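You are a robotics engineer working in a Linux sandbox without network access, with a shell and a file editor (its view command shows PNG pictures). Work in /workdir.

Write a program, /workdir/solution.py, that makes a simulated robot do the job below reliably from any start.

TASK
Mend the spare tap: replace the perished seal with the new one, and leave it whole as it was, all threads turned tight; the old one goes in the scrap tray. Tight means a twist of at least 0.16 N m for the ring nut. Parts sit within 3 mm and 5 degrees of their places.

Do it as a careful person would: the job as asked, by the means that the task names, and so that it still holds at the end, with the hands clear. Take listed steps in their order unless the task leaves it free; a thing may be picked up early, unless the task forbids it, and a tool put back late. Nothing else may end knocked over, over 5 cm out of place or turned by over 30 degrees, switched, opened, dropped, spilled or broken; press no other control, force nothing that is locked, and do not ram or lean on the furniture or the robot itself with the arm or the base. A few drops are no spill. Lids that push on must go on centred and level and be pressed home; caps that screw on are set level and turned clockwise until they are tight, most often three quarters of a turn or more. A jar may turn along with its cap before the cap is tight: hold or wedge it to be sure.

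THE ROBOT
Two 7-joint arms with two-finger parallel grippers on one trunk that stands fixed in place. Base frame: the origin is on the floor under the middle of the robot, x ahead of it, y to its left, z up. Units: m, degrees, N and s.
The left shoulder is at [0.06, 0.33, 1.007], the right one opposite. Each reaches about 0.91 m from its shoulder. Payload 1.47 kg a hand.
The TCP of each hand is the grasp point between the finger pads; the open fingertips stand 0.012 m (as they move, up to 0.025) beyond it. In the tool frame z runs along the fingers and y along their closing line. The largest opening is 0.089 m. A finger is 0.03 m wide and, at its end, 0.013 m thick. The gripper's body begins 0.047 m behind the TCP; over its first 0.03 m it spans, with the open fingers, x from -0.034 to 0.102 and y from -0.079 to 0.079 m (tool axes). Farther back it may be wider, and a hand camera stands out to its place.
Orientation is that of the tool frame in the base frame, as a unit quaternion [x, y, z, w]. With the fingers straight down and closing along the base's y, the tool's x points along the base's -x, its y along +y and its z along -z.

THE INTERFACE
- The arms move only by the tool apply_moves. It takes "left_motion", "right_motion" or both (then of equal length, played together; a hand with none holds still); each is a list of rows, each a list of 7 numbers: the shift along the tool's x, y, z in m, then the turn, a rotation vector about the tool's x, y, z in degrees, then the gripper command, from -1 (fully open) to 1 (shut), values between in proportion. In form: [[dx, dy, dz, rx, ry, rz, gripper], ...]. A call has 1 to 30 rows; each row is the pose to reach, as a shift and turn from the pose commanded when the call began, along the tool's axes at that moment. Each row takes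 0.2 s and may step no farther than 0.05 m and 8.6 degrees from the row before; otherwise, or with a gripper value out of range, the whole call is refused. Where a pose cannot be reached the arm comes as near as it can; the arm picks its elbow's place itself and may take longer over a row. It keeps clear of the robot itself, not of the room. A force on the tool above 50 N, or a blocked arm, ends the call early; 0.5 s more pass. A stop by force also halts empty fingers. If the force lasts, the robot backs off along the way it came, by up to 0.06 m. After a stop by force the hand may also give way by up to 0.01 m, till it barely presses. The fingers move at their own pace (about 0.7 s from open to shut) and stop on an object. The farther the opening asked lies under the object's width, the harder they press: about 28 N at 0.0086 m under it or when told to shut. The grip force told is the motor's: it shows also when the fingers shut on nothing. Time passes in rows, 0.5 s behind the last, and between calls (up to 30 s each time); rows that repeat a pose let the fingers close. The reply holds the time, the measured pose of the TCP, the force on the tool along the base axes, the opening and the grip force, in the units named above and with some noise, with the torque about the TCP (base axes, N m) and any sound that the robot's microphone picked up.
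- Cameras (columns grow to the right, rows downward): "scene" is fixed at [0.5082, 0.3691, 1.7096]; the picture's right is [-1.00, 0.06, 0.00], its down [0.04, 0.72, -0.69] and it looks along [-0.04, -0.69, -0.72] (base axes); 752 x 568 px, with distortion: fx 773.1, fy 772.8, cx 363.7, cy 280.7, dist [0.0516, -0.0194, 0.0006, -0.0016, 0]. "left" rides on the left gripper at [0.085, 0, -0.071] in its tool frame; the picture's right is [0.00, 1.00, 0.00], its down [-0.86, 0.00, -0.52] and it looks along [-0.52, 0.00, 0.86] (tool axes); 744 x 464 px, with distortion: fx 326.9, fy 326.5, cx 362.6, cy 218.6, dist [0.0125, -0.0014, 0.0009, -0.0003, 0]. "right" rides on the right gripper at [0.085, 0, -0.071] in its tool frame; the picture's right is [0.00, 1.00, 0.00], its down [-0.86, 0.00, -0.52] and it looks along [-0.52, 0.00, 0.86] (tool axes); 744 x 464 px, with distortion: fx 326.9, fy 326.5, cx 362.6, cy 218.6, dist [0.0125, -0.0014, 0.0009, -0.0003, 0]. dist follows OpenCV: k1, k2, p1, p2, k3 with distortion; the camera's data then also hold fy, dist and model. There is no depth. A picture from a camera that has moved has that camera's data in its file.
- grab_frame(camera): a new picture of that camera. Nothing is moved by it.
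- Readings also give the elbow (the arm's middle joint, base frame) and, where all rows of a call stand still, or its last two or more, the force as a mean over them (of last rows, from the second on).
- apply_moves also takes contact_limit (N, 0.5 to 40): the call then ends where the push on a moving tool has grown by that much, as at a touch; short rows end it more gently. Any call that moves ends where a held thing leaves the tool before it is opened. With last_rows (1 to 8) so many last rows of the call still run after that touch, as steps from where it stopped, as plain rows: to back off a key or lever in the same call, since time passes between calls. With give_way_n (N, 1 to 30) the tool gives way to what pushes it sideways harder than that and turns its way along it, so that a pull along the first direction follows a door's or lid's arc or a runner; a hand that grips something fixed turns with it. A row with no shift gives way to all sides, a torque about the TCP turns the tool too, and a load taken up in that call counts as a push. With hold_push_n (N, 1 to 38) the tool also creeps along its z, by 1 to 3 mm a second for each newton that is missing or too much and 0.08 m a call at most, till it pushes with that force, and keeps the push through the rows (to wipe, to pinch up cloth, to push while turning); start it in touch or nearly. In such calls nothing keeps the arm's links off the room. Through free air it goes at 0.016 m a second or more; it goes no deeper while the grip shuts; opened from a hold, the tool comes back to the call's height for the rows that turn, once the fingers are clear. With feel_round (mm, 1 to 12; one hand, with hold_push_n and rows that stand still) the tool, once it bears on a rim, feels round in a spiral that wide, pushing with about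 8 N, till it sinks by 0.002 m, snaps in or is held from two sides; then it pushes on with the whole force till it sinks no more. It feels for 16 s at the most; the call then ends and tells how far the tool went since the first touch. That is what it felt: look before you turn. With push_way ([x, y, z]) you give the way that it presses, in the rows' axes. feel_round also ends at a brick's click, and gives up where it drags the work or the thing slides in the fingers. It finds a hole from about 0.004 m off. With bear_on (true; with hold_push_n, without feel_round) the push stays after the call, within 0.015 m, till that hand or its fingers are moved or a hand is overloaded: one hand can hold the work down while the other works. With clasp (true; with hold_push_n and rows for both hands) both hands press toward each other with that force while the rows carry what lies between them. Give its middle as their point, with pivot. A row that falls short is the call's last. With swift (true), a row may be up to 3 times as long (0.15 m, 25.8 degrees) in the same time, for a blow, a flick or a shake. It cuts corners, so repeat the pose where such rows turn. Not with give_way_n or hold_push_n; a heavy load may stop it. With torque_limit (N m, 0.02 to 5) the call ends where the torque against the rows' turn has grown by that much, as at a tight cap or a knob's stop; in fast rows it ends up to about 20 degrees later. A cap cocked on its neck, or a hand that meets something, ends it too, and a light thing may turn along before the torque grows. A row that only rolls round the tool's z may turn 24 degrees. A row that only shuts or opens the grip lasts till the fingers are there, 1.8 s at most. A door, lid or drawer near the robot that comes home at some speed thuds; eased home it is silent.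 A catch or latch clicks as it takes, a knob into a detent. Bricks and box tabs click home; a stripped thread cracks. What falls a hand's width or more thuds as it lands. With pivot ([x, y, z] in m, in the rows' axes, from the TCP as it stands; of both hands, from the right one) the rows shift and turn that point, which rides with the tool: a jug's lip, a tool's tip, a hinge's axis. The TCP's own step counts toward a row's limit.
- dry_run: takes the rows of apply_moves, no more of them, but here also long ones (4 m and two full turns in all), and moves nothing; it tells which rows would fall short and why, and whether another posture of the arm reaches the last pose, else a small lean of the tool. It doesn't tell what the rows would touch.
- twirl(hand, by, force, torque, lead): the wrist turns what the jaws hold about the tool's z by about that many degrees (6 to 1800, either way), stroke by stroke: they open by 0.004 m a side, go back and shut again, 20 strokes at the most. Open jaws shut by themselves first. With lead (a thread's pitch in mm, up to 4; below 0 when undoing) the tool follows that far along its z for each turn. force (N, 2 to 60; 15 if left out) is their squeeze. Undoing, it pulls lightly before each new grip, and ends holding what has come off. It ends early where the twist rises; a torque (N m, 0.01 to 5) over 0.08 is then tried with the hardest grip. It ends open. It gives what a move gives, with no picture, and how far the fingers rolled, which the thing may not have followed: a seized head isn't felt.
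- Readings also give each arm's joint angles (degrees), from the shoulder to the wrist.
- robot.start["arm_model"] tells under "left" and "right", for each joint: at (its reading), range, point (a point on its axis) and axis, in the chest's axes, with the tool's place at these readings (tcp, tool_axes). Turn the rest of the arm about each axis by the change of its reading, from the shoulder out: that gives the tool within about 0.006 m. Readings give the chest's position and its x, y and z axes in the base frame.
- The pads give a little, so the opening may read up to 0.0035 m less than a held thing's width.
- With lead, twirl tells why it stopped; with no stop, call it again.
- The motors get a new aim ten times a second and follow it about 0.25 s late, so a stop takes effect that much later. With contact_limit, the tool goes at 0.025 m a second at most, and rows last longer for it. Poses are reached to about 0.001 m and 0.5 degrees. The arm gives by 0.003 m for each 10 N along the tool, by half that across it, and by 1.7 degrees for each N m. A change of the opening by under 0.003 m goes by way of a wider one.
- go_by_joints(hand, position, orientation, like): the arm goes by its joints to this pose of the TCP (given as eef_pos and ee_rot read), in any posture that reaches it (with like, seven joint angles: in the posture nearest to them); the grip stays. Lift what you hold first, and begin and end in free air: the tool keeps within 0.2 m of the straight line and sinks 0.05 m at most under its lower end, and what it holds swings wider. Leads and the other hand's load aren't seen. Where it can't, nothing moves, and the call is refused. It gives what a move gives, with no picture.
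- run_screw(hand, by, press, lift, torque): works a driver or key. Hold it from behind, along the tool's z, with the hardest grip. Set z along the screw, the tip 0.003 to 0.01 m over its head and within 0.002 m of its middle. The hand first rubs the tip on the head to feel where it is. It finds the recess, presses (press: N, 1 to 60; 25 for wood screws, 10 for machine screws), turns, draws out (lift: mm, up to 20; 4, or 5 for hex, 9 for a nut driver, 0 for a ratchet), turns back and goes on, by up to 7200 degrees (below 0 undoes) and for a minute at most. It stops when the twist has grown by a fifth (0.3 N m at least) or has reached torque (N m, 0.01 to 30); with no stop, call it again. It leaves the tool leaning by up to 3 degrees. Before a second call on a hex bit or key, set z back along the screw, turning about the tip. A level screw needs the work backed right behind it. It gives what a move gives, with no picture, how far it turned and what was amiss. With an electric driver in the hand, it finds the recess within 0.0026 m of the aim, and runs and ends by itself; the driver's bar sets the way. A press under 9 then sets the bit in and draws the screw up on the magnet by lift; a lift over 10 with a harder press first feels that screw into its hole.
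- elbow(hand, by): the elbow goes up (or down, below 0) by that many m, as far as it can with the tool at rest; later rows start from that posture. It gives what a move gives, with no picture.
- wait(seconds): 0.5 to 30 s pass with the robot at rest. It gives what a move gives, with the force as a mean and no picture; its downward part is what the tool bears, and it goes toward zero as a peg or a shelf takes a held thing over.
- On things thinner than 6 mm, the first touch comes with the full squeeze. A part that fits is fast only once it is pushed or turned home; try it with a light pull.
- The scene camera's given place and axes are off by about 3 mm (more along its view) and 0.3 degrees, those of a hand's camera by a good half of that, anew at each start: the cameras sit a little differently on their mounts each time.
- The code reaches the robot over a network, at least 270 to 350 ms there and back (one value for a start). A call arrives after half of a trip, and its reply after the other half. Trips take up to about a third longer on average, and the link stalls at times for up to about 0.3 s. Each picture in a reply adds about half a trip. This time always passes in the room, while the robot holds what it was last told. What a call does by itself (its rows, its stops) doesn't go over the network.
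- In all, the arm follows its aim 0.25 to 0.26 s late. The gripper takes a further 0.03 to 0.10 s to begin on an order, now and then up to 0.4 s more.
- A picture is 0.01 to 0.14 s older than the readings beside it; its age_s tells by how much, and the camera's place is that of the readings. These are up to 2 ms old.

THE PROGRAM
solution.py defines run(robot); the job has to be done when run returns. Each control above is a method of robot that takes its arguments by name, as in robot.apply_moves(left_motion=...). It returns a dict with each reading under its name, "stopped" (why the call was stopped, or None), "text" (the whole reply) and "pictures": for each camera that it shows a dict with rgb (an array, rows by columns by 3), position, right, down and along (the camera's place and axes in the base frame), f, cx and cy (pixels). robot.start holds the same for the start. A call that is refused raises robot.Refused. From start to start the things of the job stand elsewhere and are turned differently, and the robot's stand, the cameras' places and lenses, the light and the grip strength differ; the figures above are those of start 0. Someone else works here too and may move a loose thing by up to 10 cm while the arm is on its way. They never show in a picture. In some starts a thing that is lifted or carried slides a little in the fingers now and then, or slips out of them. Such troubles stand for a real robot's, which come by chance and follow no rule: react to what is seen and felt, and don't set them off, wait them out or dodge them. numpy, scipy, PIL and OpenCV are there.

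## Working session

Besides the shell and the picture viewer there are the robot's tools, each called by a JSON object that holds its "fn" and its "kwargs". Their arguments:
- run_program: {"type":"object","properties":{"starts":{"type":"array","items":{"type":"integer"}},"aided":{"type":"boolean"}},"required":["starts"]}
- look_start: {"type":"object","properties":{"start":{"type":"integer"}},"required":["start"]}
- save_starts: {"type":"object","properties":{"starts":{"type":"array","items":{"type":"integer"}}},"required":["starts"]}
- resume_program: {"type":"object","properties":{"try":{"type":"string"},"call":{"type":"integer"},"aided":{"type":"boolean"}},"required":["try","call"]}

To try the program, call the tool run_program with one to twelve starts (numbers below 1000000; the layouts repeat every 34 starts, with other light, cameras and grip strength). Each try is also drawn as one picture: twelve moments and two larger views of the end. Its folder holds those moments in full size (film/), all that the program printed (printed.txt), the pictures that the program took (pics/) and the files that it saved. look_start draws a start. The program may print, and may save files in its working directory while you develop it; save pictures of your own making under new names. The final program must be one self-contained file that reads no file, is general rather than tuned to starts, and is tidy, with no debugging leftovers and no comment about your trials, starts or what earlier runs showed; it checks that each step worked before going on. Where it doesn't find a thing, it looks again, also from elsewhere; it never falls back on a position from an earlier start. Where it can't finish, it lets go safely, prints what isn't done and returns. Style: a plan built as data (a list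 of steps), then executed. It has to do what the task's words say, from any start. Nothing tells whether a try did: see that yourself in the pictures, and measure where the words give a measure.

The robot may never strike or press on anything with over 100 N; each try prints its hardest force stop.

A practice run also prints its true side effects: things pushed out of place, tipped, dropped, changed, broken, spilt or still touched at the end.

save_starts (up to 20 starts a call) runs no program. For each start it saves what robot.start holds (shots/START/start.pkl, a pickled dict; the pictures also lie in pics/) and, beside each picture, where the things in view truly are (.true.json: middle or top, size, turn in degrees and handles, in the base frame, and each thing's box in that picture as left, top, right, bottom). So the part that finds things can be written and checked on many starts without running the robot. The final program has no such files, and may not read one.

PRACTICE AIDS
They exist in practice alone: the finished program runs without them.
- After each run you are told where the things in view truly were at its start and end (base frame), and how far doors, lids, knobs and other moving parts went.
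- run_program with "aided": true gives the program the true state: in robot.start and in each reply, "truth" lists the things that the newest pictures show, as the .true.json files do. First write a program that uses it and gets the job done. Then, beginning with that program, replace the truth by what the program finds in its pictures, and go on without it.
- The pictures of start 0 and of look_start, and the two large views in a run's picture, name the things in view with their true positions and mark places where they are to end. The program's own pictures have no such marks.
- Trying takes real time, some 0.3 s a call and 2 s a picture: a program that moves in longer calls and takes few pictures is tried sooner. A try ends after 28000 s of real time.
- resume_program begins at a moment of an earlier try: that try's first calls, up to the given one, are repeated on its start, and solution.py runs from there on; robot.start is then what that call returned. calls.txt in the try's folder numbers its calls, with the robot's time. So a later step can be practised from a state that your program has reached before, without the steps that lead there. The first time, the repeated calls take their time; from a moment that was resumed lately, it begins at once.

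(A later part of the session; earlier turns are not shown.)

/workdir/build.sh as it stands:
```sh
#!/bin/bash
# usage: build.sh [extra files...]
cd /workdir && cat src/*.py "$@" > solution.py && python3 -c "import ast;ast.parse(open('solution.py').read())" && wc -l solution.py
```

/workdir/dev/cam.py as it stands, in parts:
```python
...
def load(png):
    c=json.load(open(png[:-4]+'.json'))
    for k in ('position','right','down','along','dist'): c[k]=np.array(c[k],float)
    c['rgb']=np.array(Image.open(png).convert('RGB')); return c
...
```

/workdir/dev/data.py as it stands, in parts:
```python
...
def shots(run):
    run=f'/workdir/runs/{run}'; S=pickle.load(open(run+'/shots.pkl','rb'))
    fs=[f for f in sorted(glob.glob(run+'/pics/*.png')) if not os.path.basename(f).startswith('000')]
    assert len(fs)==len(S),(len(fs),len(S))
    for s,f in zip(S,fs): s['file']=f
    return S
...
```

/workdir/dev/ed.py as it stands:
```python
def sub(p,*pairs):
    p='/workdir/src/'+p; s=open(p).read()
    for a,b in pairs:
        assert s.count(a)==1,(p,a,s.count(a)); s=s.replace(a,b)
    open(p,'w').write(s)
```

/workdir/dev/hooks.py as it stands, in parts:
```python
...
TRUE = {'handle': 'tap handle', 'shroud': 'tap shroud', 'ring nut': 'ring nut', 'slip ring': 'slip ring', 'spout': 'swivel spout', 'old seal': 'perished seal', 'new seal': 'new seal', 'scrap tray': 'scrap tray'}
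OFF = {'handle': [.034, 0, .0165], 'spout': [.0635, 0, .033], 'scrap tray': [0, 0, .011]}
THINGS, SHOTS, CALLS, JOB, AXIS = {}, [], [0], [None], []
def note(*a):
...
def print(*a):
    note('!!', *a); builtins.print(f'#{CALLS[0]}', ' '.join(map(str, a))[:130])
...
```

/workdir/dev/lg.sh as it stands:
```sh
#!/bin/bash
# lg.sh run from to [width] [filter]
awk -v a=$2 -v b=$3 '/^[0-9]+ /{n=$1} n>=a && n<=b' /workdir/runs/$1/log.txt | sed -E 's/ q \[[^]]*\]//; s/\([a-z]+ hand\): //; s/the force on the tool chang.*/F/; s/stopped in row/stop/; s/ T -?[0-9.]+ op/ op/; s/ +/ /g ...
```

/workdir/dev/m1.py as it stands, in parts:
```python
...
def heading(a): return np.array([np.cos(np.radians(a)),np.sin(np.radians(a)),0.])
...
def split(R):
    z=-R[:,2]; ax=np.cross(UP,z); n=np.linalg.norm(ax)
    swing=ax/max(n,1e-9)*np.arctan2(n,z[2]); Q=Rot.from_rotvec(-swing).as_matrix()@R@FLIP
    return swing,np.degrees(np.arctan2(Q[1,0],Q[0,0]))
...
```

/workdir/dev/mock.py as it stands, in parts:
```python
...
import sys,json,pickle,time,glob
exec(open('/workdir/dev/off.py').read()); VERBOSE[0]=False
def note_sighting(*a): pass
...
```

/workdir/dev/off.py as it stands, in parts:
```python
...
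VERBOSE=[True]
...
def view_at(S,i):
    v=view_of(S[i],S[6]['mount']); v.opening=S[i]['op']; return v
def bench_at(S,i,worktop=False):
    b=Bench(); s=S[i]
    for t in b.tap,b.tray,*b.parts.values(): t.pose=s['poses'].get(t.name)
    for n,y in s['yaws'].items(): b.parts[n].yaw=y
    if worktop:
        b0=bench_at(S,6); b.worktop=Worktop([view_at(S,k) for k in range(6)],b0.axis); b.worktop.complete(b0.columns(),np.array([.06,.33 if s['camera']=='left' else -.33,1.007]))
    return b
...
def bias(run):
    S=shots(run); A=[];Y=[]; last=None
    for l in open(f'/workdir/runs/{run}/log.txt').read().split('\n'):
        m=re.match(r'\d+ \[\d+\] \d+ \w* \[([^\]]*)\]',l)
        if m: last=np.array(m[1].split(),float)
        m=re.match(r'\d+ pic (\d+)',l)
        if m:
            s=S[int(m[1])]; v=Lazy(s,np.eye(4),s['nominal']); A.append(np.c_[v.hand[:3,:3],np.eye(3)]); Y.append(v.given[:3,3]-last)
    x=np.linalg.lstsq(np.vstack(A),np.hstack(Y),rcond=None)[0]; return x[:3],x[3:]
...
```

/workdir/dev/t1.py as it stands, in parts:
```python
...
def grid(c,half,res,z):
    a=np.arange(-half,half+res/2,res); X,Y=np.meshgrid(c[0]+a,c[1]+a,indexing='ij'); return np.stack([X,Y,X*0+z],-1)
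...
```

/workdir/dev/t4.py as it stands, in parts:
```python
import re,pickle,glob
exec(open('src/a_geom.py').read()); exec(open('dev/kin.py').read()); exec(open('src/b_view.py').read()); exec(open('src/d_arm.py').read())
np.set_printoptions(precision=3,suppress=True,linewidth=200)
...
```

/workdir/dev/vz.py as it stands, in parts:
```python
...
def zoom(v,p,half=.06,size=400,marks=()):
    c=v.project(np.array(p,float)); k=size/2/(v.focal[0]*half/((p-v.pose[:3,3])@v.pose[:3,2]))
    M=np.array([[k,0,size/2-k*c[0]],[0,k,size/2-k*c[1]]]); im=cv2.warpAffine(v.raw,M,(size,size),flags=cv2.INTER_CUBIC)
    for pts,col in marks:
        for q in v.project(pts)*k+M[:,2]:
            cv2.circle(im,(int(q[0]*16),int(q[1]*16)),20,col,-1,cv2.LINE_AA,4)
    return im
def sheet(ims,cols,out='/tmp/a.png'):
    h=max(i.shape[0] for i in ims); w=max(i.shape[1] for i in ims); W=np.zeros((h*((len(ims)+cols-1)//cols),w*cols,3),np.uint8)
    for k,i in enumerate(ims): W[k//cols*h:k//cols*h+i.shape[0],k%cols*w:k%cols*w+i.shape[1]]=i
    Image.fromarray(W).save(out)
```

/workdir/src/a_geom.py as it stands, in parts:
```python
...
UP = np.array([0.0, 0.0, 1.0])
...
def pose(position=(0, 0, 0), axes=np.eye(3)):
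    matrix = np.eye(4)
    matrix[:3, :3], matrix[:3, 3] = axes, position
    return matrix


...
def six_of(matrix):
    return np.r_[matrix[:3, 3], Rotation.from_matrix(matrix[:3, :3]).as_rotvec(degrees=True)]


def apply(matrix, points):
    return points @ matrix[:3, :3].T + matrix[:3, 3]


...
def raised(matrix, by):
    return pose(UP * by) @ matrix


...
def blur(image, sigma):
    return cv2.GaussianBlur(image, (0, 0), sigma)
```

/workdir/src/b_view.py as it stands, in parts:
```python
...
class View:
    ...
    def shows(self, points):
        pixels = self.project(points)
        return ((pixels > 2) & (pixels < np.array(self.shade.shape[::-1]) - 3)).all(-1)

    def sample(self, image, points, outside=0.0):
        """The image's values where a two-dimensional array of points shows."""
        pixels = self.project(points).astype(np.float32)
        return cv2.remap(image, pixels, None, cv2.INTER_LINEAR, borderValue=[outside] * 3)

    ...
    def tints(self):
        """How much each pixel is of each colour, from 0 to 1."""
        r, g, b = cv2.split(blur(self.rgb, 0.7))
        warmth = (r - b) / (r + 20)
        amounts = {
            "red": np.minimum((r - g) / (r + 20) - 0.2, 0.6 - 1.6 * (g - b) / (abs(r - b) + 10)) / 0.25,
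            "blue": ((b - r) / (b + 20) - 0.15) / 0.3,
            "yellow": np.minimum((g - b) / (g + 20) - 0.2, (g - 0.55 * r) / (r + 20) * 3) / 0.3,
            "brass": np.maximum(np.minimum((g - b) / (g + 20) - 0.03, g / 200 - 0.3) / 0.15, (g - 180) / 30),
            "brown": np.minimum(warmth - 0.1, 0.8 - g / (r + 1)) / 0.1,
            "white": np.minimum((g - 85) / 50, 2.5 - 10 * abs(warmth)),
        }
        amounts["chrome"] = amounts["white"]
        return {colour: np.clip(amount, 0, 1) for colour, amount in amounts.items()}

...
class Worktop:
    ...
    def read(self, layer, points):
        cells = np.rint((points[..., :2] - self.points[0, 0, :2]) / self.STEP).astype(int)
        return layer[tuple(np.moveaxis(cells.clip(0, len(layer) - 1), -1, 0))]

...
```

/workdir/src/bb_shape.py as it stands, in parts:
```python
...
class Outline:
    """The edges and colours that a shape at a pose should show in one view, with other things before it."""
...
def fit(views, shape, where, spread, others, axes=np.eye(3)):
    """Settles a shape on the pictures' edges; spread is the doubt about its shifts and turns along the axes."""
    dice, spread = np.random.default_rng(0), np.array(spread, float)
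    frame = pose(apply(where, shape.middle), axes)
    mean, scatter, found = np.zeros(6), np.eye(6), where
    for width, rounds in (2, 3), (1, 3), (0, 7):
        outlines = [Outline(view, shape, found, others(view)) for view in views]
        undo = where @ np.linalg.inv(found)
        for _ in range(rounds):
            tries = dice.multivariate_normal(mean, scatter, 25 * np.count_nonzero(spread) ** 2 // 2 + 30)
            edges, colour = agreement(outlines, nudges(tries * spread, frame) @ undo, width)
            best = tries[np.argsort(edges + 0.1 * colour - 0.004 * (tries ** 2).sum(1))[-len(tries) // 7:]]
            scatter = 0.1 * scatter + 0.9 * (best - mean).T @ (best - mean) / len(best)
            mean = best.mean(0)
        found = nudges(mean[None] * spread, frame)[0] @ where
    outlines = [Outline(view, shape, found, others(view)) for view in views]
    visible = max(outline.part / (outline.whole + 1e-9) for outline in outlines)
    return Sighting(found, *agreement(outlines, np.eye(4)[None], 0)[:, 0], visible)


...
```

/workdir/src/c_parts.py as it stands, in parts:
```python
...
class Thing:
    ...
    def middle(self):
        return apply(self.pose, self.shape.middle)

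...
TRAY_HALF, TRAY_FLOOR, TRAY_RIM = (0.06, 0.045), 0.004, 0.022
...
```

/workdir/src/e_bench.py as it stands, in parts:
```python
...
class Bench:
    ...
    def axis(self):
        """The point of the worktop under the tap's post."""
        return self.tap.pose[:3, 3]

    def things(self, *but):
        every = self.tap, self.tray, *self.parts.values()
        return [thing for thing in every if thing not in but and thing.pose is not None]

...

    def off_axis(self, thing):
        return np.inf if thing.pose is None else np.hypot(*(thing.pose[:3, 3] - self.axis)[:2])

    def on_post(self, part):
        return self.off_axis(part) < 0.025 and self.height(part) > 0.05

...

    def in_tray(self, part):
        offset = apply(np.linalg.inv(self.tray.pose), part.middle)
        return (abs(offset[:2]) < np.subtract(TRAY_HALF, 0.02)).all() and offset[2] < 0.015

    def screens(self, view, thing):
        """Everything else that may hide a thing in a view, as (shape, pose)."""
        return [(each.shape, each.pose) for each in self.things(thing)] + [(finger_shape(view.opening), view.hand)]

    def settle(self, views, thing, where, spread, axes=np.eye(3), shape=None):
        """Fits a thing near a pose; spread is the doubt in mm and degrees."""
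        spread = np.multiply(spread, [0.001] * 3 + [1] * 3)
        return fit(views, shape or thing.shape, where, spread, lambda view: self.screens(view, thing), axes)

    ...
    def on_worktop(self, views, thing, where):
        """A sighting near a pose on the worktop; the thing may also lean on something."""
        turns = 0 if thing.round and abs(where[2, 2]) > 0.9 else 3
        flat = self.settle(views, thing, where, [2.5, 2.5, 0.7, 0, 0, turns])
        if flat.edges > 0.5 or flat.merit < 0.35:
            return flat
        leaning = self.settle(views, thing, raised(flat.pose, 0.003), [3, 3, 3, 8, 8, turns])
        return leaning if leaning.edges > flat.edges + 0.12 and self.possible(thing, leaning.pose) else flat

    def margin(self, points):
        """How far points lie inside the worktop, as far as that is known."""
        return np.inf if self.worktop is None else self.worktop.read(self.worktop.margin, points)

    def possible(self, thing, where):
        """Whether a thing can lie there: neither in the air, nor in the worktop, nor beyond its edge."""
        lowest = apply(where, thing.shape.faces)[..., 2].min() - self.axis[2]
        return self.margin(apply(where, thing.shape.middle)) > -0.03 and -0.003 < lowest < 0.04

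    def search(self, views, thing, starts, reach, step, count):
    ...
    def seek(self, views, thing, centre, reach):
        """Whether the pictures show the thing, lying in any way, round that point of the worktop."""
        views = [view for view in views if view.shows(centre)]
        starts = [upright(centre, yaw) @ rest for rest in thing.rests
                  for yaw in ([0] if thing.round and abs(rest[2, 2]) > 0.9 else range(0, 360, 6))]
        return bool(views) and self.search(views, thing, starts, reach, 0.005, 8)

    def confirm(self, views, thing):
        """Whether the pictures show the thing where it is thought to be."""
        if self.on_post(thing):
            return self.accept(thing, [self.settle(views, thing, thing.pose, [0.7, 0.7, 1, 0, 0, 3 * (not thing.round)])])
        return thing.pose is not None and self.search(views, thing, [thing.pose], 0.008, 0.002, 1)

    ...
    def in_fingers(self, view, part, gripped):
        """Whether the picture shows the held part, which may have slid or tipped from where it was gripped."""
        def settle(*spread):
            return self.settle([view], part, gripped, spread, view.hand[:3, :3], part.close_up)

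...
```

```bash
cd /workdir && df -h /workdir | tail -1 && cat > dev/reg.py <<'EOF'
"""regression of confirm / in_fingers on stored pictures: reg.py out.pkl run..."""
exec(open('/workdir/dev/off.py').read()); VERBOSE[0]=False
h=open('/workdir/dev/hooks.py').read(); exec(h[h.index('TRUE ='):h.index('THINGS, SHOTS')])
LAST=[]
def note_sighting(t,s): LAST[:]=[s]
out={}
for run in sys.argv[2:]:
    S=shots(run); L=open(f'/workdir/runs/{run}/log.txt').read()
    for m in re.finditer(r'\d+ pic (\d+)\n   sight ([a-z ]+?) \[.*\n(   hold)?(   heading)?',L):
        i,name=int(m[1]),m[2]
        if i<6 or m[4]: continue
        b=bench_at(S,i); v=view_at(S,i); p=b.parts.get(name,b.tray); t=S[i]['truth'].get(TRUE[name])
        if not t or p.pose is None: continue
        err=lambda P:(apply(P,np.array(OFF.get(name,[0,0,p.bulk[0][3]/2])))-t['centre'])*1000
        if m[3]:
            if p.round: continue
            start=v.hand@S[i]['hold']; b.in_fingers(v,p,start)
        else:
            if np.linalg.norm(err(p.pose))>7 or b.on_post(p): continue
            p.pose=pose(heading(i*77.)*.003)@p.pose; b.confirm([v],p)
        s=LAST[0]
        if s: out[run,i,name,'held' if m[3] else 'lies']=(err(s.pose),s.edges,s.colour,s.merit)
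pickle.dump(out,open(sys.argv[1],'wb'))
EOF
export OMP_NUM_THREADS=1 OPENBLAS_NUM_THREADS=1; R="022_start149 029_start171 029_start172 038_start175 038_start180 038_start183"
python3 dev/reg.py /tmp/r0.pkl $R > /tmp/r0.txt 2>&1 &
sleep 4; python3 - <<'EOF'
exec(open('/workdir/dev/ed.py').read())
sub('b_view.py',('''"brown": np.minimum(warmth - 0.1, 0.8 - g / (r + 1)) / 0.1,''','''"brown": np.min([warmth - 0.1, 0.8 - g / (r + 1), 0.68 - hue], 0) / 0.1,'''),
("        warmth = (r - b) / (r + 20)\n","        warmth, hue = (r - b) / (r + 20), (g - b) / (abs(r - b) + 10)\n"),
("0.6 - 1.6 * (g - b) / (abs(r - b) + 10))","0.6 - 1.6 * hue)"))
sub('bb_shape.py',("np.argsort(edges + 0.1 * colour - 0.004 * (tries ** 2).sum(1))[-len(tries) // 7:]]","np.argsort(merits)[-len(tries) // 7:]]"),
("            best = tries[","            merits = edges + (0.1 + 0.15 * width) * colour - 0.004 * (tries ** 2).sum(1)\n            best = tries["))
EOF
time python3 dev/reg.py /tmp/r1.pkl $R; wait; cat /tmp/r0.txt; cat > dev/regc.py <<'EOF'
import pickle,sys,numpy as np
np.set_printoptions(precision=2,suppress=True)
A,B=(pickle.load(open(f,'rb')) for f in sys.argv[1:3])
for g in sorted({k[2:] for k in A}):
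    ks=[k for k in A if k[2:]==g and k in B]
    print(g,len(ks),*('| err %.2f max %.1f merit %.2f min %.2f'%(np.mean([np.linalg.norm(X[k][0]) for k in ks]),max(np.linalg.norm(X[k][0]) for k in ks),np.mean([X[k][3] for k in ks]),min(X[k][3] for k in ks)) for X in (A,B)))
for k in A:
    if k in B and np.linalg.norm(A[k][0]-B[k][0])>1.2: print(k,A[k][0],np.array(A[k][1:]),B[k][0],np.array(B[k][1:]))
EOF
python3 dev/regc.py /tmp/r0.pkl /tmp/r1.pkl
```

```text
/dev/vda        252G  2.1G   80G   3% /
('handle', 'held') 24 | err 1.82 max 5.5 merit 0.76 min 0.64 | err 1.87 max 10.7 merit 0.76 min 0.67
('handle', 'lies') 22 | err 1.88 max 5.4 merit 1.05 min 0.77 | err 1.89 max 5.4 merit 1.05 min 0.86
('new seal', 'lies') 4 | err 1.79 max 2.8 merit 1.21 min 1.18 | err 1.79 max 2.8 merit 1.21 min 1.18
('old seal', 'lies') 10 | err 1.98 max 5.5 merit 0.77 min 0.60 | err 1.45 max 2.9 merit 0.80 min 0.66
('ring nut', 'lies') 8 | err 1.96 max 3.3 merit 1.17 min 1.12 | err 1.96 max 3.3 merit 1.17 min 1.12
('scrap tray', 'lies') 9 | err 2.10 max 4.6 merit 1.05 min 0.88 | err 2.11 max 4.6 merit 1.05 min 0.88
('shroud', 'lies') 31 | err 1.92 max 5.7 merit 0.96 min 0.69 | err 1.81 max 5.7 merit 0.96 min 0.69
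('slip ring', 'lies') 9 | err 1.56 max 2.9 merit 1.13 min 1.01 | err 1.56 max 2.9 merit 1.13 min 1.01
('spout', 'held') 32 | err 2.00 max 3.1 merit 0.88 min 0.78 | err 2.00 max 3.1 merit 0.88 min 0.78
('spout', 'lies') 22 | err 2.40 max 3.8 merit 0.91 min 0.87 | err 2.59 max 3.8 merit 0.91 min 0.87
('022_start149', 23, 'handle', 'held') [-0.65  2.53 -2.59] [0.4  0.61 0.64] [-1.36  1.48 -2.37] [0.49 0.61 0.73]
('022_start149', 38, 'handle', 'lies') [-2.85  0.45 -2.98] [0.4  0.91 0.77] [ 2.7   1.03 -2.96] [0.46 0.98 0.86]
('022_start149', 39, 'handle', 'held') [-3.59  0.76 -2.55] [0.39 0.98 0.78] [  3.3    0.93 -10.11] [0.42 0.97 0.81]
('022_start149', 94, 'shroud', 'lies') [ 2.96  4.61 -0.65] [0.53 0.93 0.9 ] [1.08 1.93 0.31] [0.54 1.   0.94]
('029_start171', 25, 'spout', 'lies') [-1.97 -0.26 -0.73] [0.6  0.8  0.92] [-1.95  2.31 -0.58] [0.55 0.86 0.9 ]
('029_start171', 28, 'spout', 'held') [-1.31  2.09 -0.  ] [0.55 0.95 0.93] [ 0.61  2.18 -0.16] [0.54 0.92 0.9 ]
('029_start171', 45, 'spout', 'lies') [-2.33 -0.43 -0.59] [0.58 0.79 0.9 ] [-2.34  2.16 -0.74] [0.54 0.86 0.88]
('029_start171', 92, 'handle', 'held') [-2.61 -0.36  4.8 ] [0.39 0.86 0.73] [-0.38  0.    1.02] [0.42 0.83 0.75]
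('038_start180', 25, 'spout', 'lies') [ 0.17  2.6  -0.51] [0.54 0.85 0.88] [-1.5   2.23 -0.8 ] [0.53 0.87 0.88]
('038_start180', 71, 'old seal', 'lies') [ 2.18 -1.68 -0.24] [0.46 0.44 0.64] [-1.41  1.57 -0.13] [0.53 0.7  0.81]
('038_start183', 20, 'spout', 'lies') [-0.78 -0.12  0.4 ] [0.56 0.76 0.87] [-0.79  2.95  0.77] [0.53 0.86 0.87]
('038_start183', 56, 'old seal', 'lies') [ 4.74 -2.72 -0.45] [0.48 0.3  0.6 ] [-0.22  0.93 -0.06] [0.52 0.64 0.78]
real	2m46.038s
user	5m13.298s
sys	0m6.935s
```

```bash
cd /workdir && python3 - <<'EOF'
exec(open('/workdir/dev/ed.py').read())
sub('bb_shape.py',("            merits = edges + (0.1 + 0.15 * width) * colour - 0.004 * (tries ** 2).sum(1)\n","            merits = edges + (0.1 + 0.15 * width * matt) * colour - 0.004 * (tries ** 2).sum(1)\n"),
("    frame = pose(apply(where, shape.middle), axes)\n","    frame, matt = pose(apply(where, shape.middle), axes), \"chrome\" not in shape.colours\n"))
sub('e_bench.py',
('''    def in_tray(self, part):
        offset = apply(np.linalg.inv(self.tray.pose), part.middle)
        return (abs(offset[:2]) < np.subtract(TRAY_HALF, 0.02)).all() and offset[2] < 0.015
''','''    def over_tray(self, point):
        offset = apply(np.linalg.inv(self.tray.pose), point)
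        return (abs(offset[:2]) < np.subtract(TRAY_HALF, 0.02)).all()

    def in_tray(self, part):
        return self.over_tray(part.middle) and part.middle[2] < self.axis[2] + 0.015
'''),
('''        turns = 0 if thing.round and abs(where[2, 2]) > 0.9 else 3
''','''        if self.tray in self.things(thing) and self.over_tray(apply(where, thing.shape.middle)):
            where = raised(where, max(TRAY_FLOOR - self.lowest(thing, where), 0))
        turns = 0 if thing.round and abs(where[2, 2]) > 0.9 else 3
'''),
('''        lowest = apply(where, thing.shape.faces)[..., 2].min() - self.axis[2]
        return self.margin(apply(where, thing.shape.middle)) > -0.03 and -0.003 < lowest < 0.04
''','''        return self.margin(apply(where, thing.shape.middle)) > -0.03 and -0.003 < self.lowest(thing, where) < 0.04
'''),
('''    def off_axis(self, thing):
''','''    def lowest(self, thing, where):
        return apply(where, thing.shape.faces)[..., 2].min() - self.axis[2]

    def off_axis(self, thing):
'''))
EOF
cat > /tmp/v.py <<'EOF'
exec(open('/workdir/dev/off.py').read())
S=shots('038_start183')
for ii in (57,58),(61,62),(55,),(59,60):
    V=[view_at(S,i) for i in ii]; b=bench_at(S,56,True); p=b.parts['old seal']; c=np.array(S[56]['truth']['perished seal']['centre'])
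    print(ii,b.seek(V,p,np.r_[c[:2]+[.02,-.03],.9],.125),p.pose[:3,3]-c,b.in_tray(p))
EOF
export OMP_NUM_THREADS=1 OPENBLAS_NUM_THREADS=1; python3 /tmp/v.py > /tmp/v.txt 2>&1 &
R="022_start149 029_start171 029_start172 038_start175 038_start180 038_start183"; python3 dev/reg.py /tmp/r1.pkl $R; wait; cat /tmp/v.txt;  python3 dev/regc.py /tmp/r0.pkl /tmp/r1.pkl
```

```text
  sight old seal [ 0.5592 -0.2715  0.9027] 0 0.0 [0.62 0.7  0.64 0.9 ]
(57, 58) True [ 0.0002  0.0005 -0.0053] True
  sight old seal [ 0.5587 -0.2713  0.9039] 0 0.0 [0.61 0.65 0.91 0.87]
(61, 62) True [-0.0003  0.0007 -0.0041] True
  sight old seal [ 0.5651 -0.2251  0.9324] 78 14.1 [0.78 0.35 1.   0.92]
(55,) True [0.0061 0.0469 0.0244] False
  sight old seal [ 0.5584 -0.2721  0.9036] 0 0.0 [0.57 0.67 0.74 0.84]
(59, 60) True [-0.0006 -0.0001 -0.0044] True
('handle', 'held') 24 | err 1.82 max 5.5 merit 0.76 min 0.64 | err 1.82 max 5.5 merit 0.76 min 0.64
('handle', 'lies') 22 | err 1.88 max 5.4 merit 1.05 min 0.77 | err 1.88 max 5.4 merit 1.05 min 0.77
('new seal', 'lies') 4 | err 1.79 max 2.8 merit 1.21 min 1.18 | err 1.79 max 2.8 merit 1.21 min 1.18
('old seal', 'lies') 10 | err 1.98 max 5.5 merit 0.77 min 0.60 | err 1.45 max 2.9 merit 0.80 min 0.66
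('ring nut', 'lies') 8 | err 1.96 max 3.3 merit 1.17 min 1.12 | err 1.96 max 3.3 merit 1.17 min 1.12
('scrap tray', 'lies') 9 | err 2.10 max 4.6 merit 1.05 min 0.88 | err 2.11 max 4.6 merit 1.05 min 0.88
('shroud', 'lies') 31 | err 1.92 max 5.7 merit 0.96 min 0.69 | err 1.92 max 5.7 merit 0.96 min 0.69
('slip ring', 'lies') 9 | err 1.56 max 2.9 merit 1.13 min 1.01 | err 1.56 max 2.9 merit 1.13 min 1.01
('spout', 'held') 32 | err 2.00 max 3.1 merit 0.88 min 0.78 | err 2.00 max 3.1 merit 0.88 min 0.78
('spout', 'lies') 22 | err 2.40 max 3.8 merit 0.91 min 0.87 | err 2.40 max 3.8 merit 0.91 min 0.87
('038_start180', 71, 'old seal', 'lies') [ 2.18 -1.68 -0.24] [0.46 0.44 0.64] [-1.41  1.57 -0.13] [0.53 0.7  0.81]
('038_start183', 56, 'old seal', 'lies') [ 4.74 -2.72 -0.45] [0.48 0.3  0.6 ] [-0.22  0.93 -0.06] [0.52 0.64 0.78]
```

```bash
cd /workdir && cat > /tmp/v.py <<'EOF'
exec(open('/workdir/dev/off.py').read())
for run in "022_start149 029_start171 029_start172 038_start175 038_start180 038_start183".split():
    S=shots(run); n=0
    for i,s in enumerate(S):
        t=s['truth'].get('perished seal')
        if i<8 or not t or s['poses'].get('spout') is None or s['poses']['spout'][2,3]>.93 and t['centre'][2]>.92 or s['held']: continue
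        v=view_at(S,i); c=np.array(t['centre']); 
        if not v.shows(c) or np.linalg.norm(v.pose[:3,3]-c)>.3: continue
        r,g,b=cv2.split(blur(v.rgb,.7)); hue=(g-b)/(abs(r-b)+10); old=np.minimum((r-b)/(r+20)-.1,.8-g/(r+1))/.1
        P=(c+heading(np.arange(0,360,5.))*.021+UP*.004)[None]
        h=v.sample(hue,P)[0]; o=v.sample(old,P)[0]
        T=s['poses']['scrap tray']; G=apply(T,grid(UP*.012,.06,.001)); m=(v.sample(old,G)>.3)&(np.linalg.norm(G-c,axis=-1)>.033)
        if (o>.3).sum()>20: print(run,i,'ring',np.percentile(h[o>.3],[10,50,90]).round(2),'tray',m.sum(),np.percentile(v.sample(hue,G)[m],[2,10,50]).round(2) if m.sum() else ''); n+=1
        if n>2: break
EOF
python3 /tmp/v.py
```

```text
029_start171 25 ring [0.31 0.34 0.53] tray 382 [0.3  0.37 0.65]
029_start171 26 ring [0.31 0.34 0.53] tray 435 [0.29 0.35 0.64]
029_start171 34 ring [0.3  0.34 0.53] tray 484 [0.3  0.37 0.62]
038_start175 20 ring [0.3  0.34 0.53] tray 1340 [0.49 0.53 0.59]
038_start175 21 ring [0.3  0.34 0.53] tray 1596 [0.49 0.53 0.57]
038_start175 27 ring [0.3  0.34 0.53] tray 1387 [0.51 0.53 0.61]
038_start180 39 ring [0.35 0.38 0.41] tray 1352 [0.58 0.61 0.66]
038_start180 44 ring [0.33 0.36 0.4 ] tray 1279 [0.43 0.58 0.63]
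038_start180 64 ring [0.33 0.36 0.4 ] tray 1816 [0.54 0.58 0.65]
038_start183 20 ring [0.31 0.34 0.48] tray 0 
038_start183 21 ring [0.32 0.36 0.41] tray 129 [0.67 0.67 0.68]
038_start183 24 ring [0.35 0.37 0.4 ] tray 1125 [0.61 0.64 0.68]
```

```bash
cd /workdir && sed -i 's/0.68 - hue\]/0.55 - hue]/' src/b_view.py && cat > /tmp/v.py <<'EOF'
exec(open('/workdir/dev/off.py').read())
S=shots('038_start183')
for ii in (57,58),(55,):
    V=[view_at(S,i) for i in ii]; b=bench_at(S,56,True); p=b.parts['old seal']; c=np.array(S[56]['truth']['perished seal']['centre'])
    print(ii,b.seek(V,p,np.r_[c[:2]+[.02,-.03],.9],.125),p.pose[:3,3]-c,b.in_tray(p))
for run in "029_start171 038_start175 038_start180 038_start183".split():
    S=shots(run); L=open(f'/workdir/runs/{run}/log.txt').read()
    for m in re.finditer(r'\d+ pic (\d+)\n   sight old seal \[.*\] t\d+ y\S+ (\[[^]]*\]).*\n(   hold)?',L):
        i=int(m[1]); b=bench_at(S,i); v=view_at(S,i); p=b.parts['old seal']; print(run,i,m[2],m[3],end='')
        b.in_fingers(v,p,v.hand@S[i]['hold']) if m[3] else b.confirm([v],p)
EOF
export OMP_NUM_THREADS=1 OPENBLAS_NUM_THREADS=1; python3 /tmp/v.py
```

```text
  sight old seal [ 0.5592 -0.2715  0.9027] 0 0.0 [0.62 0.62 0.64 0.87]
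(57, 58) True [ 0.0002  0.0005 -0.0053] True
  sight old seal [ 0.5585 -0.2715  0.9033] 0 0.0 [0.57 0.58 0.64 0.8 ]
(55,) True [-0.0005  0.0005 -0.0047] True
029_start171 58 [0.61 0.49 0.99 0.8 ]    hold  sight old seal [ 0.4903 -0.0597  1.0749] 0 -0.0 [0.61 0.49 0.99 0.8 ]
029_start171 60 [0.53 0.59 1.   0.77] None  sight old seal [ 0.5089 -0.2136  0.9031] 0 0.0 [0.54 0.54 1.   0.75]
029_start171 98 [0.49 0.38 0.9  0.64] None  sight old seal [ 0.5116 -0.2161  0.9029] 0 0.0 [0.5  0.31 0.95 0.63]
038_start175 36 [0.57 0.54 1.   0.79]    hold  sight old seal [ 0.5401 -0.0597  1.0761] 0 0.2 [0.57 0.54 1.   0.79]
038_start175 38 [0.45 0.74 0.95 0.75] None  sight old seal [ 0.4478 -0.1475  0.9038] 0 0.0 [0.45 0.74 1.   0.74]
038_start175 70 [0.54 0.57 1.   0.76] None  sight old seal [ 0.4464 -0.1479  0.9039] 0 0.0 [0.54 0.5  1.   0.74]
038_start180 37 [0.58 0.42 1.   0.74]    hold  sight old seal [ 0.5896 -0.0581  1.0752] 0 0.2 [0.58 0.42 1.   0.74]
038_start180 39 [0.62 0.65 1.   0.88] None  sight old seal [ 0.6107 -0.2699  0.9035] 0 0.0 [0.62 0.62 1.   0.86]
038_start180 71 [0.46 0.45 1.   0.64] None  sight old seal [ 0.6105 -0.2694  0.9038] 0 0.0 [0.53 0.64 1.   0.79]
038_start183 22 [0.56 0.43 1.   0.73]    hold  sight old seal [ 0.49   -0.109   1.0761] 0 -0.0 [0.55 0.43 1.   0.73]
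038_start183 24 [0.59 0.64 0.96 0.84] None  sight old seal [ 0.5587 -0.2713  0.9039] 0 0.0 [0.59 0.57 1.   0.82]
038_start183 56 [0.47 0.3  0.64 0.6 ] None  sight old seal [ 0.5587 -0.271   0.9039] 0 0.0 [0.52 0.55 0.91 0.74]
038_start183 58 [0.48 0.42 0.78 0.65] None  sight old seal [ 0.5595 -0.2724  0.9041] 0 0.0 [0.59 0.61 0.97 0.83]
038_start183 59 [0.62 0.6  0.88 0.86] None  sight old seal [ 0.5368 -0.237   0.9204] 83 13.9 [0.35 0.   0.78 0.14]
038_start183 60 [0.22 0.23 0.9  0.27] None  sight old seal [ 0.5409 -0.2345  0.9232] 60 15.1 [0.22 0.06 0.89 0.12]
038_start183 62 [0.46 0.47 0.63 0.65] None  sight old seal [ 0.55   -0.2392  0.9239] 60 12.1 [0.22 0.   1.   0.09]
038_start183 63 [0.49 0.54 0.62 0.7 ] None  sight old seal [ 0.5588 -0.2716  0.9038] 0 0.0 [0.62 0.67 0.84 0.88]
038_start183 64 [0.43 0.64 1.   0.69]    hold  sight old seal [ 0.5576 -0.2751  0.9792] 0 0.0 [0.43 0.63 1.   0.68]
038_start183 66 [0.64 0.69 0.88 0.92] None  sight old seal [ 0.5673 -0.2726  0.9036] 0 0.0 [0.64 0.65 0.72 0.9 ]
```

```bash
cd /workdir && sed -i 's/0.8 - g \/ (r + 1), 0.55 - hue\]/0.86 - g \/ (r + 1), 0.55 - hue, hue - 0.08]/' src/b_view.py && grep -n '"brown"' src/b_view.py && export OMP_NUM_THREADS=1 OPENBLAS_NUM_THREADS=1; python3 /tmp/v.py; grep -A1 "pic 98" runs/029_start171/log.txt
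```

```text
51:            "brown": np.min([warmth - 0.1, 0.86 - g / (r + 1), 0.55 - hue, hue - 0.08], 0) / 0.1,
  sight old seal [ 0.5592 -0.2715  0.9027] 0 0.0 [0.62 0.83 0.64 0.95]
(57, 58) True [ 0.0002  0.0005 -0.0053] True
  sight old seal [ 0.5585 -0.2715  0.9034] 0 0.0 [0.57 0.86 0.64 0.92]
(55,) True [-0.0005  0.0005 -0.0046] True
029_start171 58 [0.61 0.49 0.99 0.8 ]    hold  sight old seal [ 0.4903 -0.0598  1.0749] 0 -0.0 [0.61 0.93 0.99 0.98]
029_start171 60 [0.53 0.59 1.   0.77] None  sight old seal [ 0.5089 -0.2136  0.9031] 0 0.0 [0.54 0.86 1.   0.88]
029_start171 98 [0.49 0.38 0.9  0.64] None  sight old seal [ 0.507  -0.213   0.9031] 0 0.0 [0.52 0.82 0.97 0.85]
038_start175 36 [0.57 0.54 1.   0.79]    hold  sight old seal [ 0.54   -0.0597  1.0761] 0 0.2 [0.57 0.92 1.   0.94]
038_start175 38 [0.45 0.74 0.95 0.75] None  sight old seal [ 0.4478 -0.1474  0.9036] 0 0.0 [0.45 0.97 0.92 0.84]
038_start175 70 [0.54 0.57 1.   0.76] None  sight old seal [ 0.4464 -0.148   0.9039] 0 0.0 [0.54 0.78 1.   0.85]
038_start180 37 [0.58 0.42 1.   0.74]    hold  sight old seal [ 0.5896 -0.0581  1.0752] 0 0.2 [0.58 0.87 1.   0.92]
038_start180 39 [0.62 0.65 1.   0.88] None  sight old seal [ 0.6107 -0.2699  0.9035] 0 0.0 [0.62 0.89 1.   0.97]
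038_start180 71 [0.46 0.45 1.   0.64] None  sight old seal [ 0.6105 -0.2694  0.9036] 0 0.0 [0.53 0.86 1.   0.87]
038_start183 22 [0.56 0.43 1.   0.73]    hold  sight old seal [ 0.49   -0.1091  1.0762] 0 -0.0 [0.56 0.89 1.   0.91]
038_start183 24 [0.59 0.64 0.96 0.84] None  sight old seal [ 0.5587 -0.2713  0.9039] 0 0.0 [0.59 0.85 1.   0.93]
038_start183 56 [0.47 0.3  0.64 0.6 ] None  sight old seal [ 0.5587 -0.2711  0.9038] 0 0.0 [0.53 0.82 0.86 0.86]
038_start183 58 [0.48 0.42 0.78 0.65] None  sight old seal [ 0.5594 -0.2724  0.9041] 0 0.0 [0.59 0.81 0.97 0.91]
038_start183 59 [0.62 0.6  0.88 0.86] None  sight old seal [ 0.5368 -0.237   0.9204] 83 13.9 [0.35 0.   0.78 0.14]
038_start183 60 [0.22 0.23 0.9  0.27] None  sight old seal [ 0.5408 -0.2345  0.9241] 60 15.6 [0.22 0.08 0.89 0.14]
038_start183 62 [0.46 0.47 0.63 0.65] None  sight old seal [ 0.5501 -0.2392  0.9237] 60 12.4 [0.22 0.   1.   0.09]
038_start183 63 [0.49 0.54 0.62 0.7 ] None  sight old seal [ 0.5588 -0.2715  0.9039] 0 0.0 [0.63 0.89 0.9  0.98]
038_start183 64 [0.43 0.64 1.   0.69]    hold  sight old seal [ 0.5576 -0.2751  0.9792] 0 0.0 [0.43 0.92 1.   0.8 ]
038_start183 66 [0.64 0.69 0.88 0.92] None  sight old seal [ 0.5673 -0.2726  0.9036] 0 0.0 [0.65 0.89 0.71 1.01]
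526 pic 98
   sight old seal [ 0.5139 -0.218   0.9029] t0 y0.0 [0.49 0.38 0.9  0.64] err [ 3.9 -4.  -1.1] T0
```

```bash
cd /workdir && dev/lg.sh 038_start180 358 380 150; dev/lg.sh 038_start180 112 136 150
```

```text
358 p64 sight handle [0.6753 -0.3999 0.9004] t0 y30.1 [0.63 0.99 1. 1.03] err [0.7 -0.8 -0.1] T0
359 4 [0.6752 -0.4002 1.0016] y30 l0 F [-0.2 0.3 0.2] op 0.0556
360 1 [0.6759 -0.3986 0.9721] y30 l0 F [-0.7 0.5 0.3] op 0.0556
361 14 c [0.6762 -0.399 0.9279] y30 l0 F [0.1 0.1 0.1] op 0.0556
362 1 [0.676 -0.3989 0.9278] y30 l0 F [0. 0.1 -0.] op 0.0381
363 8 [0.6762 -0.3993 1.0047] y30 l0 F [-0.2 0.2 -0.3] op 0.0381
364 p65 sight handle [0.6749 -0.4007 0.9764] t0 y30.7 [0.43 0.87 1. 0.78] err [-0. -0.3 -1.] T0
 hold handle [-0.9 0.4 0.9] [-0. -0. -0.6] False
365 26 [0.5872 -0.1153 1.1039] y179 l0 F [-0.1 -0.1 -0.4] op 0.0378
366 p66 sight handle [0.5875 -0.1149 1.0757] t0 y-176.4 [0.4 0.81 1. 0.73] err [-1.5 1. 3.] T6
 hold handle [0.9 0.4 0.8] [-0. -0. -4.6] False
 post [-0.3 0.7] [0.45 0.92 0.58] err [-0.1 0.4]
367 5 [0.5895 -0.0599 1.1034] y175 l0 F [0.1 0.2 -0.4] op 0.0378
INDUCED aim [0.0346 0.6343 0.]
368 3 [0.5895 -0.0598 1.1037] y175 l0 F [0.2 0. -0.7] op 0.0378
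 aim [-0.3 -0.5 23.]
369 16 c [0.5898 -0.0594 1.0957] y175 l0 F [-2. -0.1 -0.8] op 0.0378 stop 6 F
370 2 hfp [0.5877 -0.0597 1.083] y175 l0 F [-2.9 -0.5 4.4] op 0.0378 the right tool went since the first touch: [-0.0003, -0.0004, -0.0111] stop 2 it 
371 6 c [0.5877 -0.0597 1.083] y175 l0 F [1. 0.5 0.3] op 0.0378 stop 3 F
 aim [0. 0. 2.3]
372 5 [0.5876 -0.0598 1.0827] y175 l0 F [0.9 -0. 5.5] op 0.0378
373 3 [0.5877 -0.0598 1.0825] y175 l0 F [0.6 0.2 1.1] op 0.0378
374 7 [0.5877 -0.0595 1.0815] y175 l0 F [-0.9 -1.2 10.6] op 0.0378
375 6 [0.5883 -0.0598 1.0808] y175 l0 F [0.8 -0.5 0.5] op 0.0378 heard: snap
376 1 [0.5883 -0.0597 1.0808] y175 l1 F [0.4 -0. -0.1] op 0.0517
377 4 [0.5877 -0.0597 1.1195] y175 l1 F [-0.1 -0.2 0.2] op 0.0517
378 p67 sight handle [0.5898 -0.0596 1.0533] t0 y-179.2 [0.48 0.8 1. 0.8] err [-0.2 -0. -0.2] T0
STEP see that the handle points as before 0
379 23 [0.5197 -0.0586 1.1264] y14 l19 F [0.8 -0.7 0.4] op 0.0517
380 5 [0.5135 -0.0586 1.1449] y0 l20 F [0. 0. 0.1] op 0.0517
112 1 [0.5005 -0.0003 0.9237] y-180 l0 F [-0. -0.3 0.1] op 0.0624
113 8 [0.5012 -0.0015 1.0295] y-180 l0 F [-0.1 -0. 0.] op 0.0624
114 p17 sight slip ring [0.4997 0.0001 0.9006] t0 y119.9 [0.83 0.9 1. 1.18] err [-0.3 0.1 0.6] T0
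STEP take the spout off 0
115 21 [0.5514 -0.0025 1.1018] y21 l7 F [-0.4 -0.1 0.2] op 0.0391
116 18 [0.587 -0.0043 1.1045] y-92 l11 F [0. 0. 0.3] op 0.0391
117 p18 post [-0.5 0.4] [0.57 0.91 0.78] err [-0.2 0.1]
118 4 [0.5871 -0.0045 1.1045] y-93 l11 F [-0.3 -0.1 -0.1] op 0.0391
119 2 [0.5859 -0.0049 1.0563] y-92 l12 F [-1.1 1.3 -0.2] op 0.0391
120 14 c [0.5858 -0.005 1.0112] y-92 l12 F [-0.4 0.1 0.1] op 0.0391
121 1 [0.586 -0.005 1.0114] y-92 l12 F [0.2 0.2 0.] op 0.0213
INDUCED skew [-1.0887 -0.5639 0.]
122 3 c [0.5856 -0.0053 1.0115] y-92 l12 F [2.6 0.7 -0.] op 0.0213
123 30 c [0.5848 -0.005 1.0416] y-92 l12 F [0. 0. -1.] op 0.0 stop 12 the held thing left the tool; the comm
!! Setback (take the spout off): stop 12 the held thing left the tool; the commanded pose is now the measured one
STEP take the spout off 1
124 1 [0.5848 -0.0051 1.0413] y-92 l12 F [-0. 0.1 -0.1] op 0.035
125 6 [0.5851 -0.0047 1.1044] y-92 l12 F [-0.3 0.2 0.2] op 0.035
126 p19 sight spout [0.5879 -0.0603 0.9969] t0 y89.9 [0.19 0.61 0.98 0.44] err [-2. -0.8 30.] T1
127 20 [0.4857 -0.0593 1.0746] y-0 l55 F [-0.2 -0. 0.] op 0.035
128 p20
129 14 [0.578 -0.052 1.1355] y-30 l0 F [-0.4 -0. 0.8] op 0.035
130 p21 sight spout [0.5897 -0.0595 0.9678] t0 y90.5 [0.41 0.84 0.86 0.75] err [-0.9 0. 0.8] T1
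131 15 [0.5831 -0.0047 1.1081] y-96 l23 F [-0. 0.2 -0.2] op 0.0387
132 p22 sight spout [0.59 -0.0591 0.9671] t0 y90.5 [0.52 0.91 0.68 0.88] err [-0.6 0.4 0.1] T1
133 4 [0.5843 -0.0043 1.1081] y-96 l23 F [0. -0.1 0.] op 0.0387
134 2 [0.5832 -0.0044 1.0554] y-97 l23 F [-0.1 0.2 -0.6] op 0.0387
135 14 c [0.5837 -0.0038 1.0102] y-96 l23 F [0. -0. 0.2] op 0.0387
136 1 [0.584 -0.0038 1.0105] y-96 l23 F [0.8 0.2 0.] op 0.0215
```

```bash
cd /workdir && cat > /tmp/v.py <<'EOF'
exec(open('/workdir/dev/off.py').read())
S=shots('038_start180'); ims=[]
for i in 65,66:
    b=bench_at(S,i); v=view_at(S,i); p=b.parts['handle']; g=v.hand@S[65]['hold']; t=S[i]['truth']['tap handle']; print({k:t[k] for k in t if k in('centre','yaw','tilt')})
    ims.append(zoom(v,apply(g,np.array([.03,0,.02])),.06,450))
    for sp in (1.5,.7,1,0,0,2),(2.5,.7,2.5,1.25,5,2.5),(5,.7,5,2.5,10,5),(2.5,.7,2.5,0,5,0),(2.5,.7,2.5,4,4,1):
        s=b.settle([v],p,g,sp,v.hand[:3,:3],p.close_up); print(sp,six_of(np.linalg.inv(g)@s.pose)*([1000]*3+[1]*3),round(s.edges,3),round(s.colour,2),((apply(s.pose,np.array([.034,0,.0165]))-t['centre'])*1000).round(1))
        if sp[4] in(0,) or sp[3]==4: ims.append(zoom(v,apply(g,np.array([.03,0,.02])),.06,450,[(Outline(v,p.close_up,s.pose,b.screens(v,p)).marks,(255,0,0))]))
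sheet(ims,3)
EOF
export OMP_NUM_THREADS=1 OPENBLAS_NUM_THREADS=1; python3 /tmp/v.py
```

```text
{'centre': [0.704, -0.383, 0.994], 'yaw': 120.0, 'tilt': 0}
(1.5, 0.7, 1, 0, 0, 2) [-0.8922 -0.4469 -0.903   0.0003 -0.0009  0.5717] 0.43 0.87 [-2.1  0.5 -1.2]
(2.5, 0.7, 2.5, 1.25, 5, 2.5) [ 0.6135 -0.643  -0.8958 -0.688  -2.4429  0.8169] 0.409 0.85 [-1.5  1.   0.3]
(5, 0.7, 5, 2.5, 10, 5) [-0.959  -0.4053 -0.8906  0.1061  0.5817  0.6127] 0.397 0.86 [-2.   0.6 -1.5]
(2.5, 0.7, 2.5, 0, 5, 0) [-0.9713 -0.2758 -0.5974  0.0028  1.9685  0.003 ] 0.443 0.84 [-1.6  0.6 -2. ]
(2.5, 0.7, 2.5, 4, 4, 1) [ 0.6259 -0.8937 -0.8348 -1.3678 -2.4382  0.7078] 0.409 0.85 [-1.5  0.9  0.3]
{'centre': [0.555, -0.118, 1.089], 'yaw': -85.0, 'tilt': 6}
(1.5, 0.7, 1, 0, 0, 2) [ 0.9207 -0.3988 -0.7921  0.0027 -0.0072  4.628 ] 0.404 0.81 [-1.7  0.8  3.1]
(2.5, 0.7, 2.5, 1.25, 5, 2.5) [-0.4482 -0.2614 -0.9478  0.0571  2.659   4.551 ] 0.384 0.79 [-1.1  0.7  1.4]
(5, 0.7, 5, 2.5, 10, 5) [ 0.4528 -0.1054 -0.0919  0.6445  3.263   4.7033] 0.402 0.78 [-2.1  0.6  1.9]
(2.5, 0.7, 2.5, 0, 5, 0) [ 1.6208  1.8243 -3.8519  0.0005  0.3701  0.0006] 0.197 0.78 [-2.6  1.3 -0.1]
(2.5, 0.7, 2.5, 4, 4, 1) [ 0.4997 -2.1318 -0.5851 -6.0352  0.9002  3.4116] 0.328 0.83 [-1.5  1.5  2.6]
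```

```bash
cd /workdir && ./build.sh dev/hooks.py
```

```text
1814 solution.py
```

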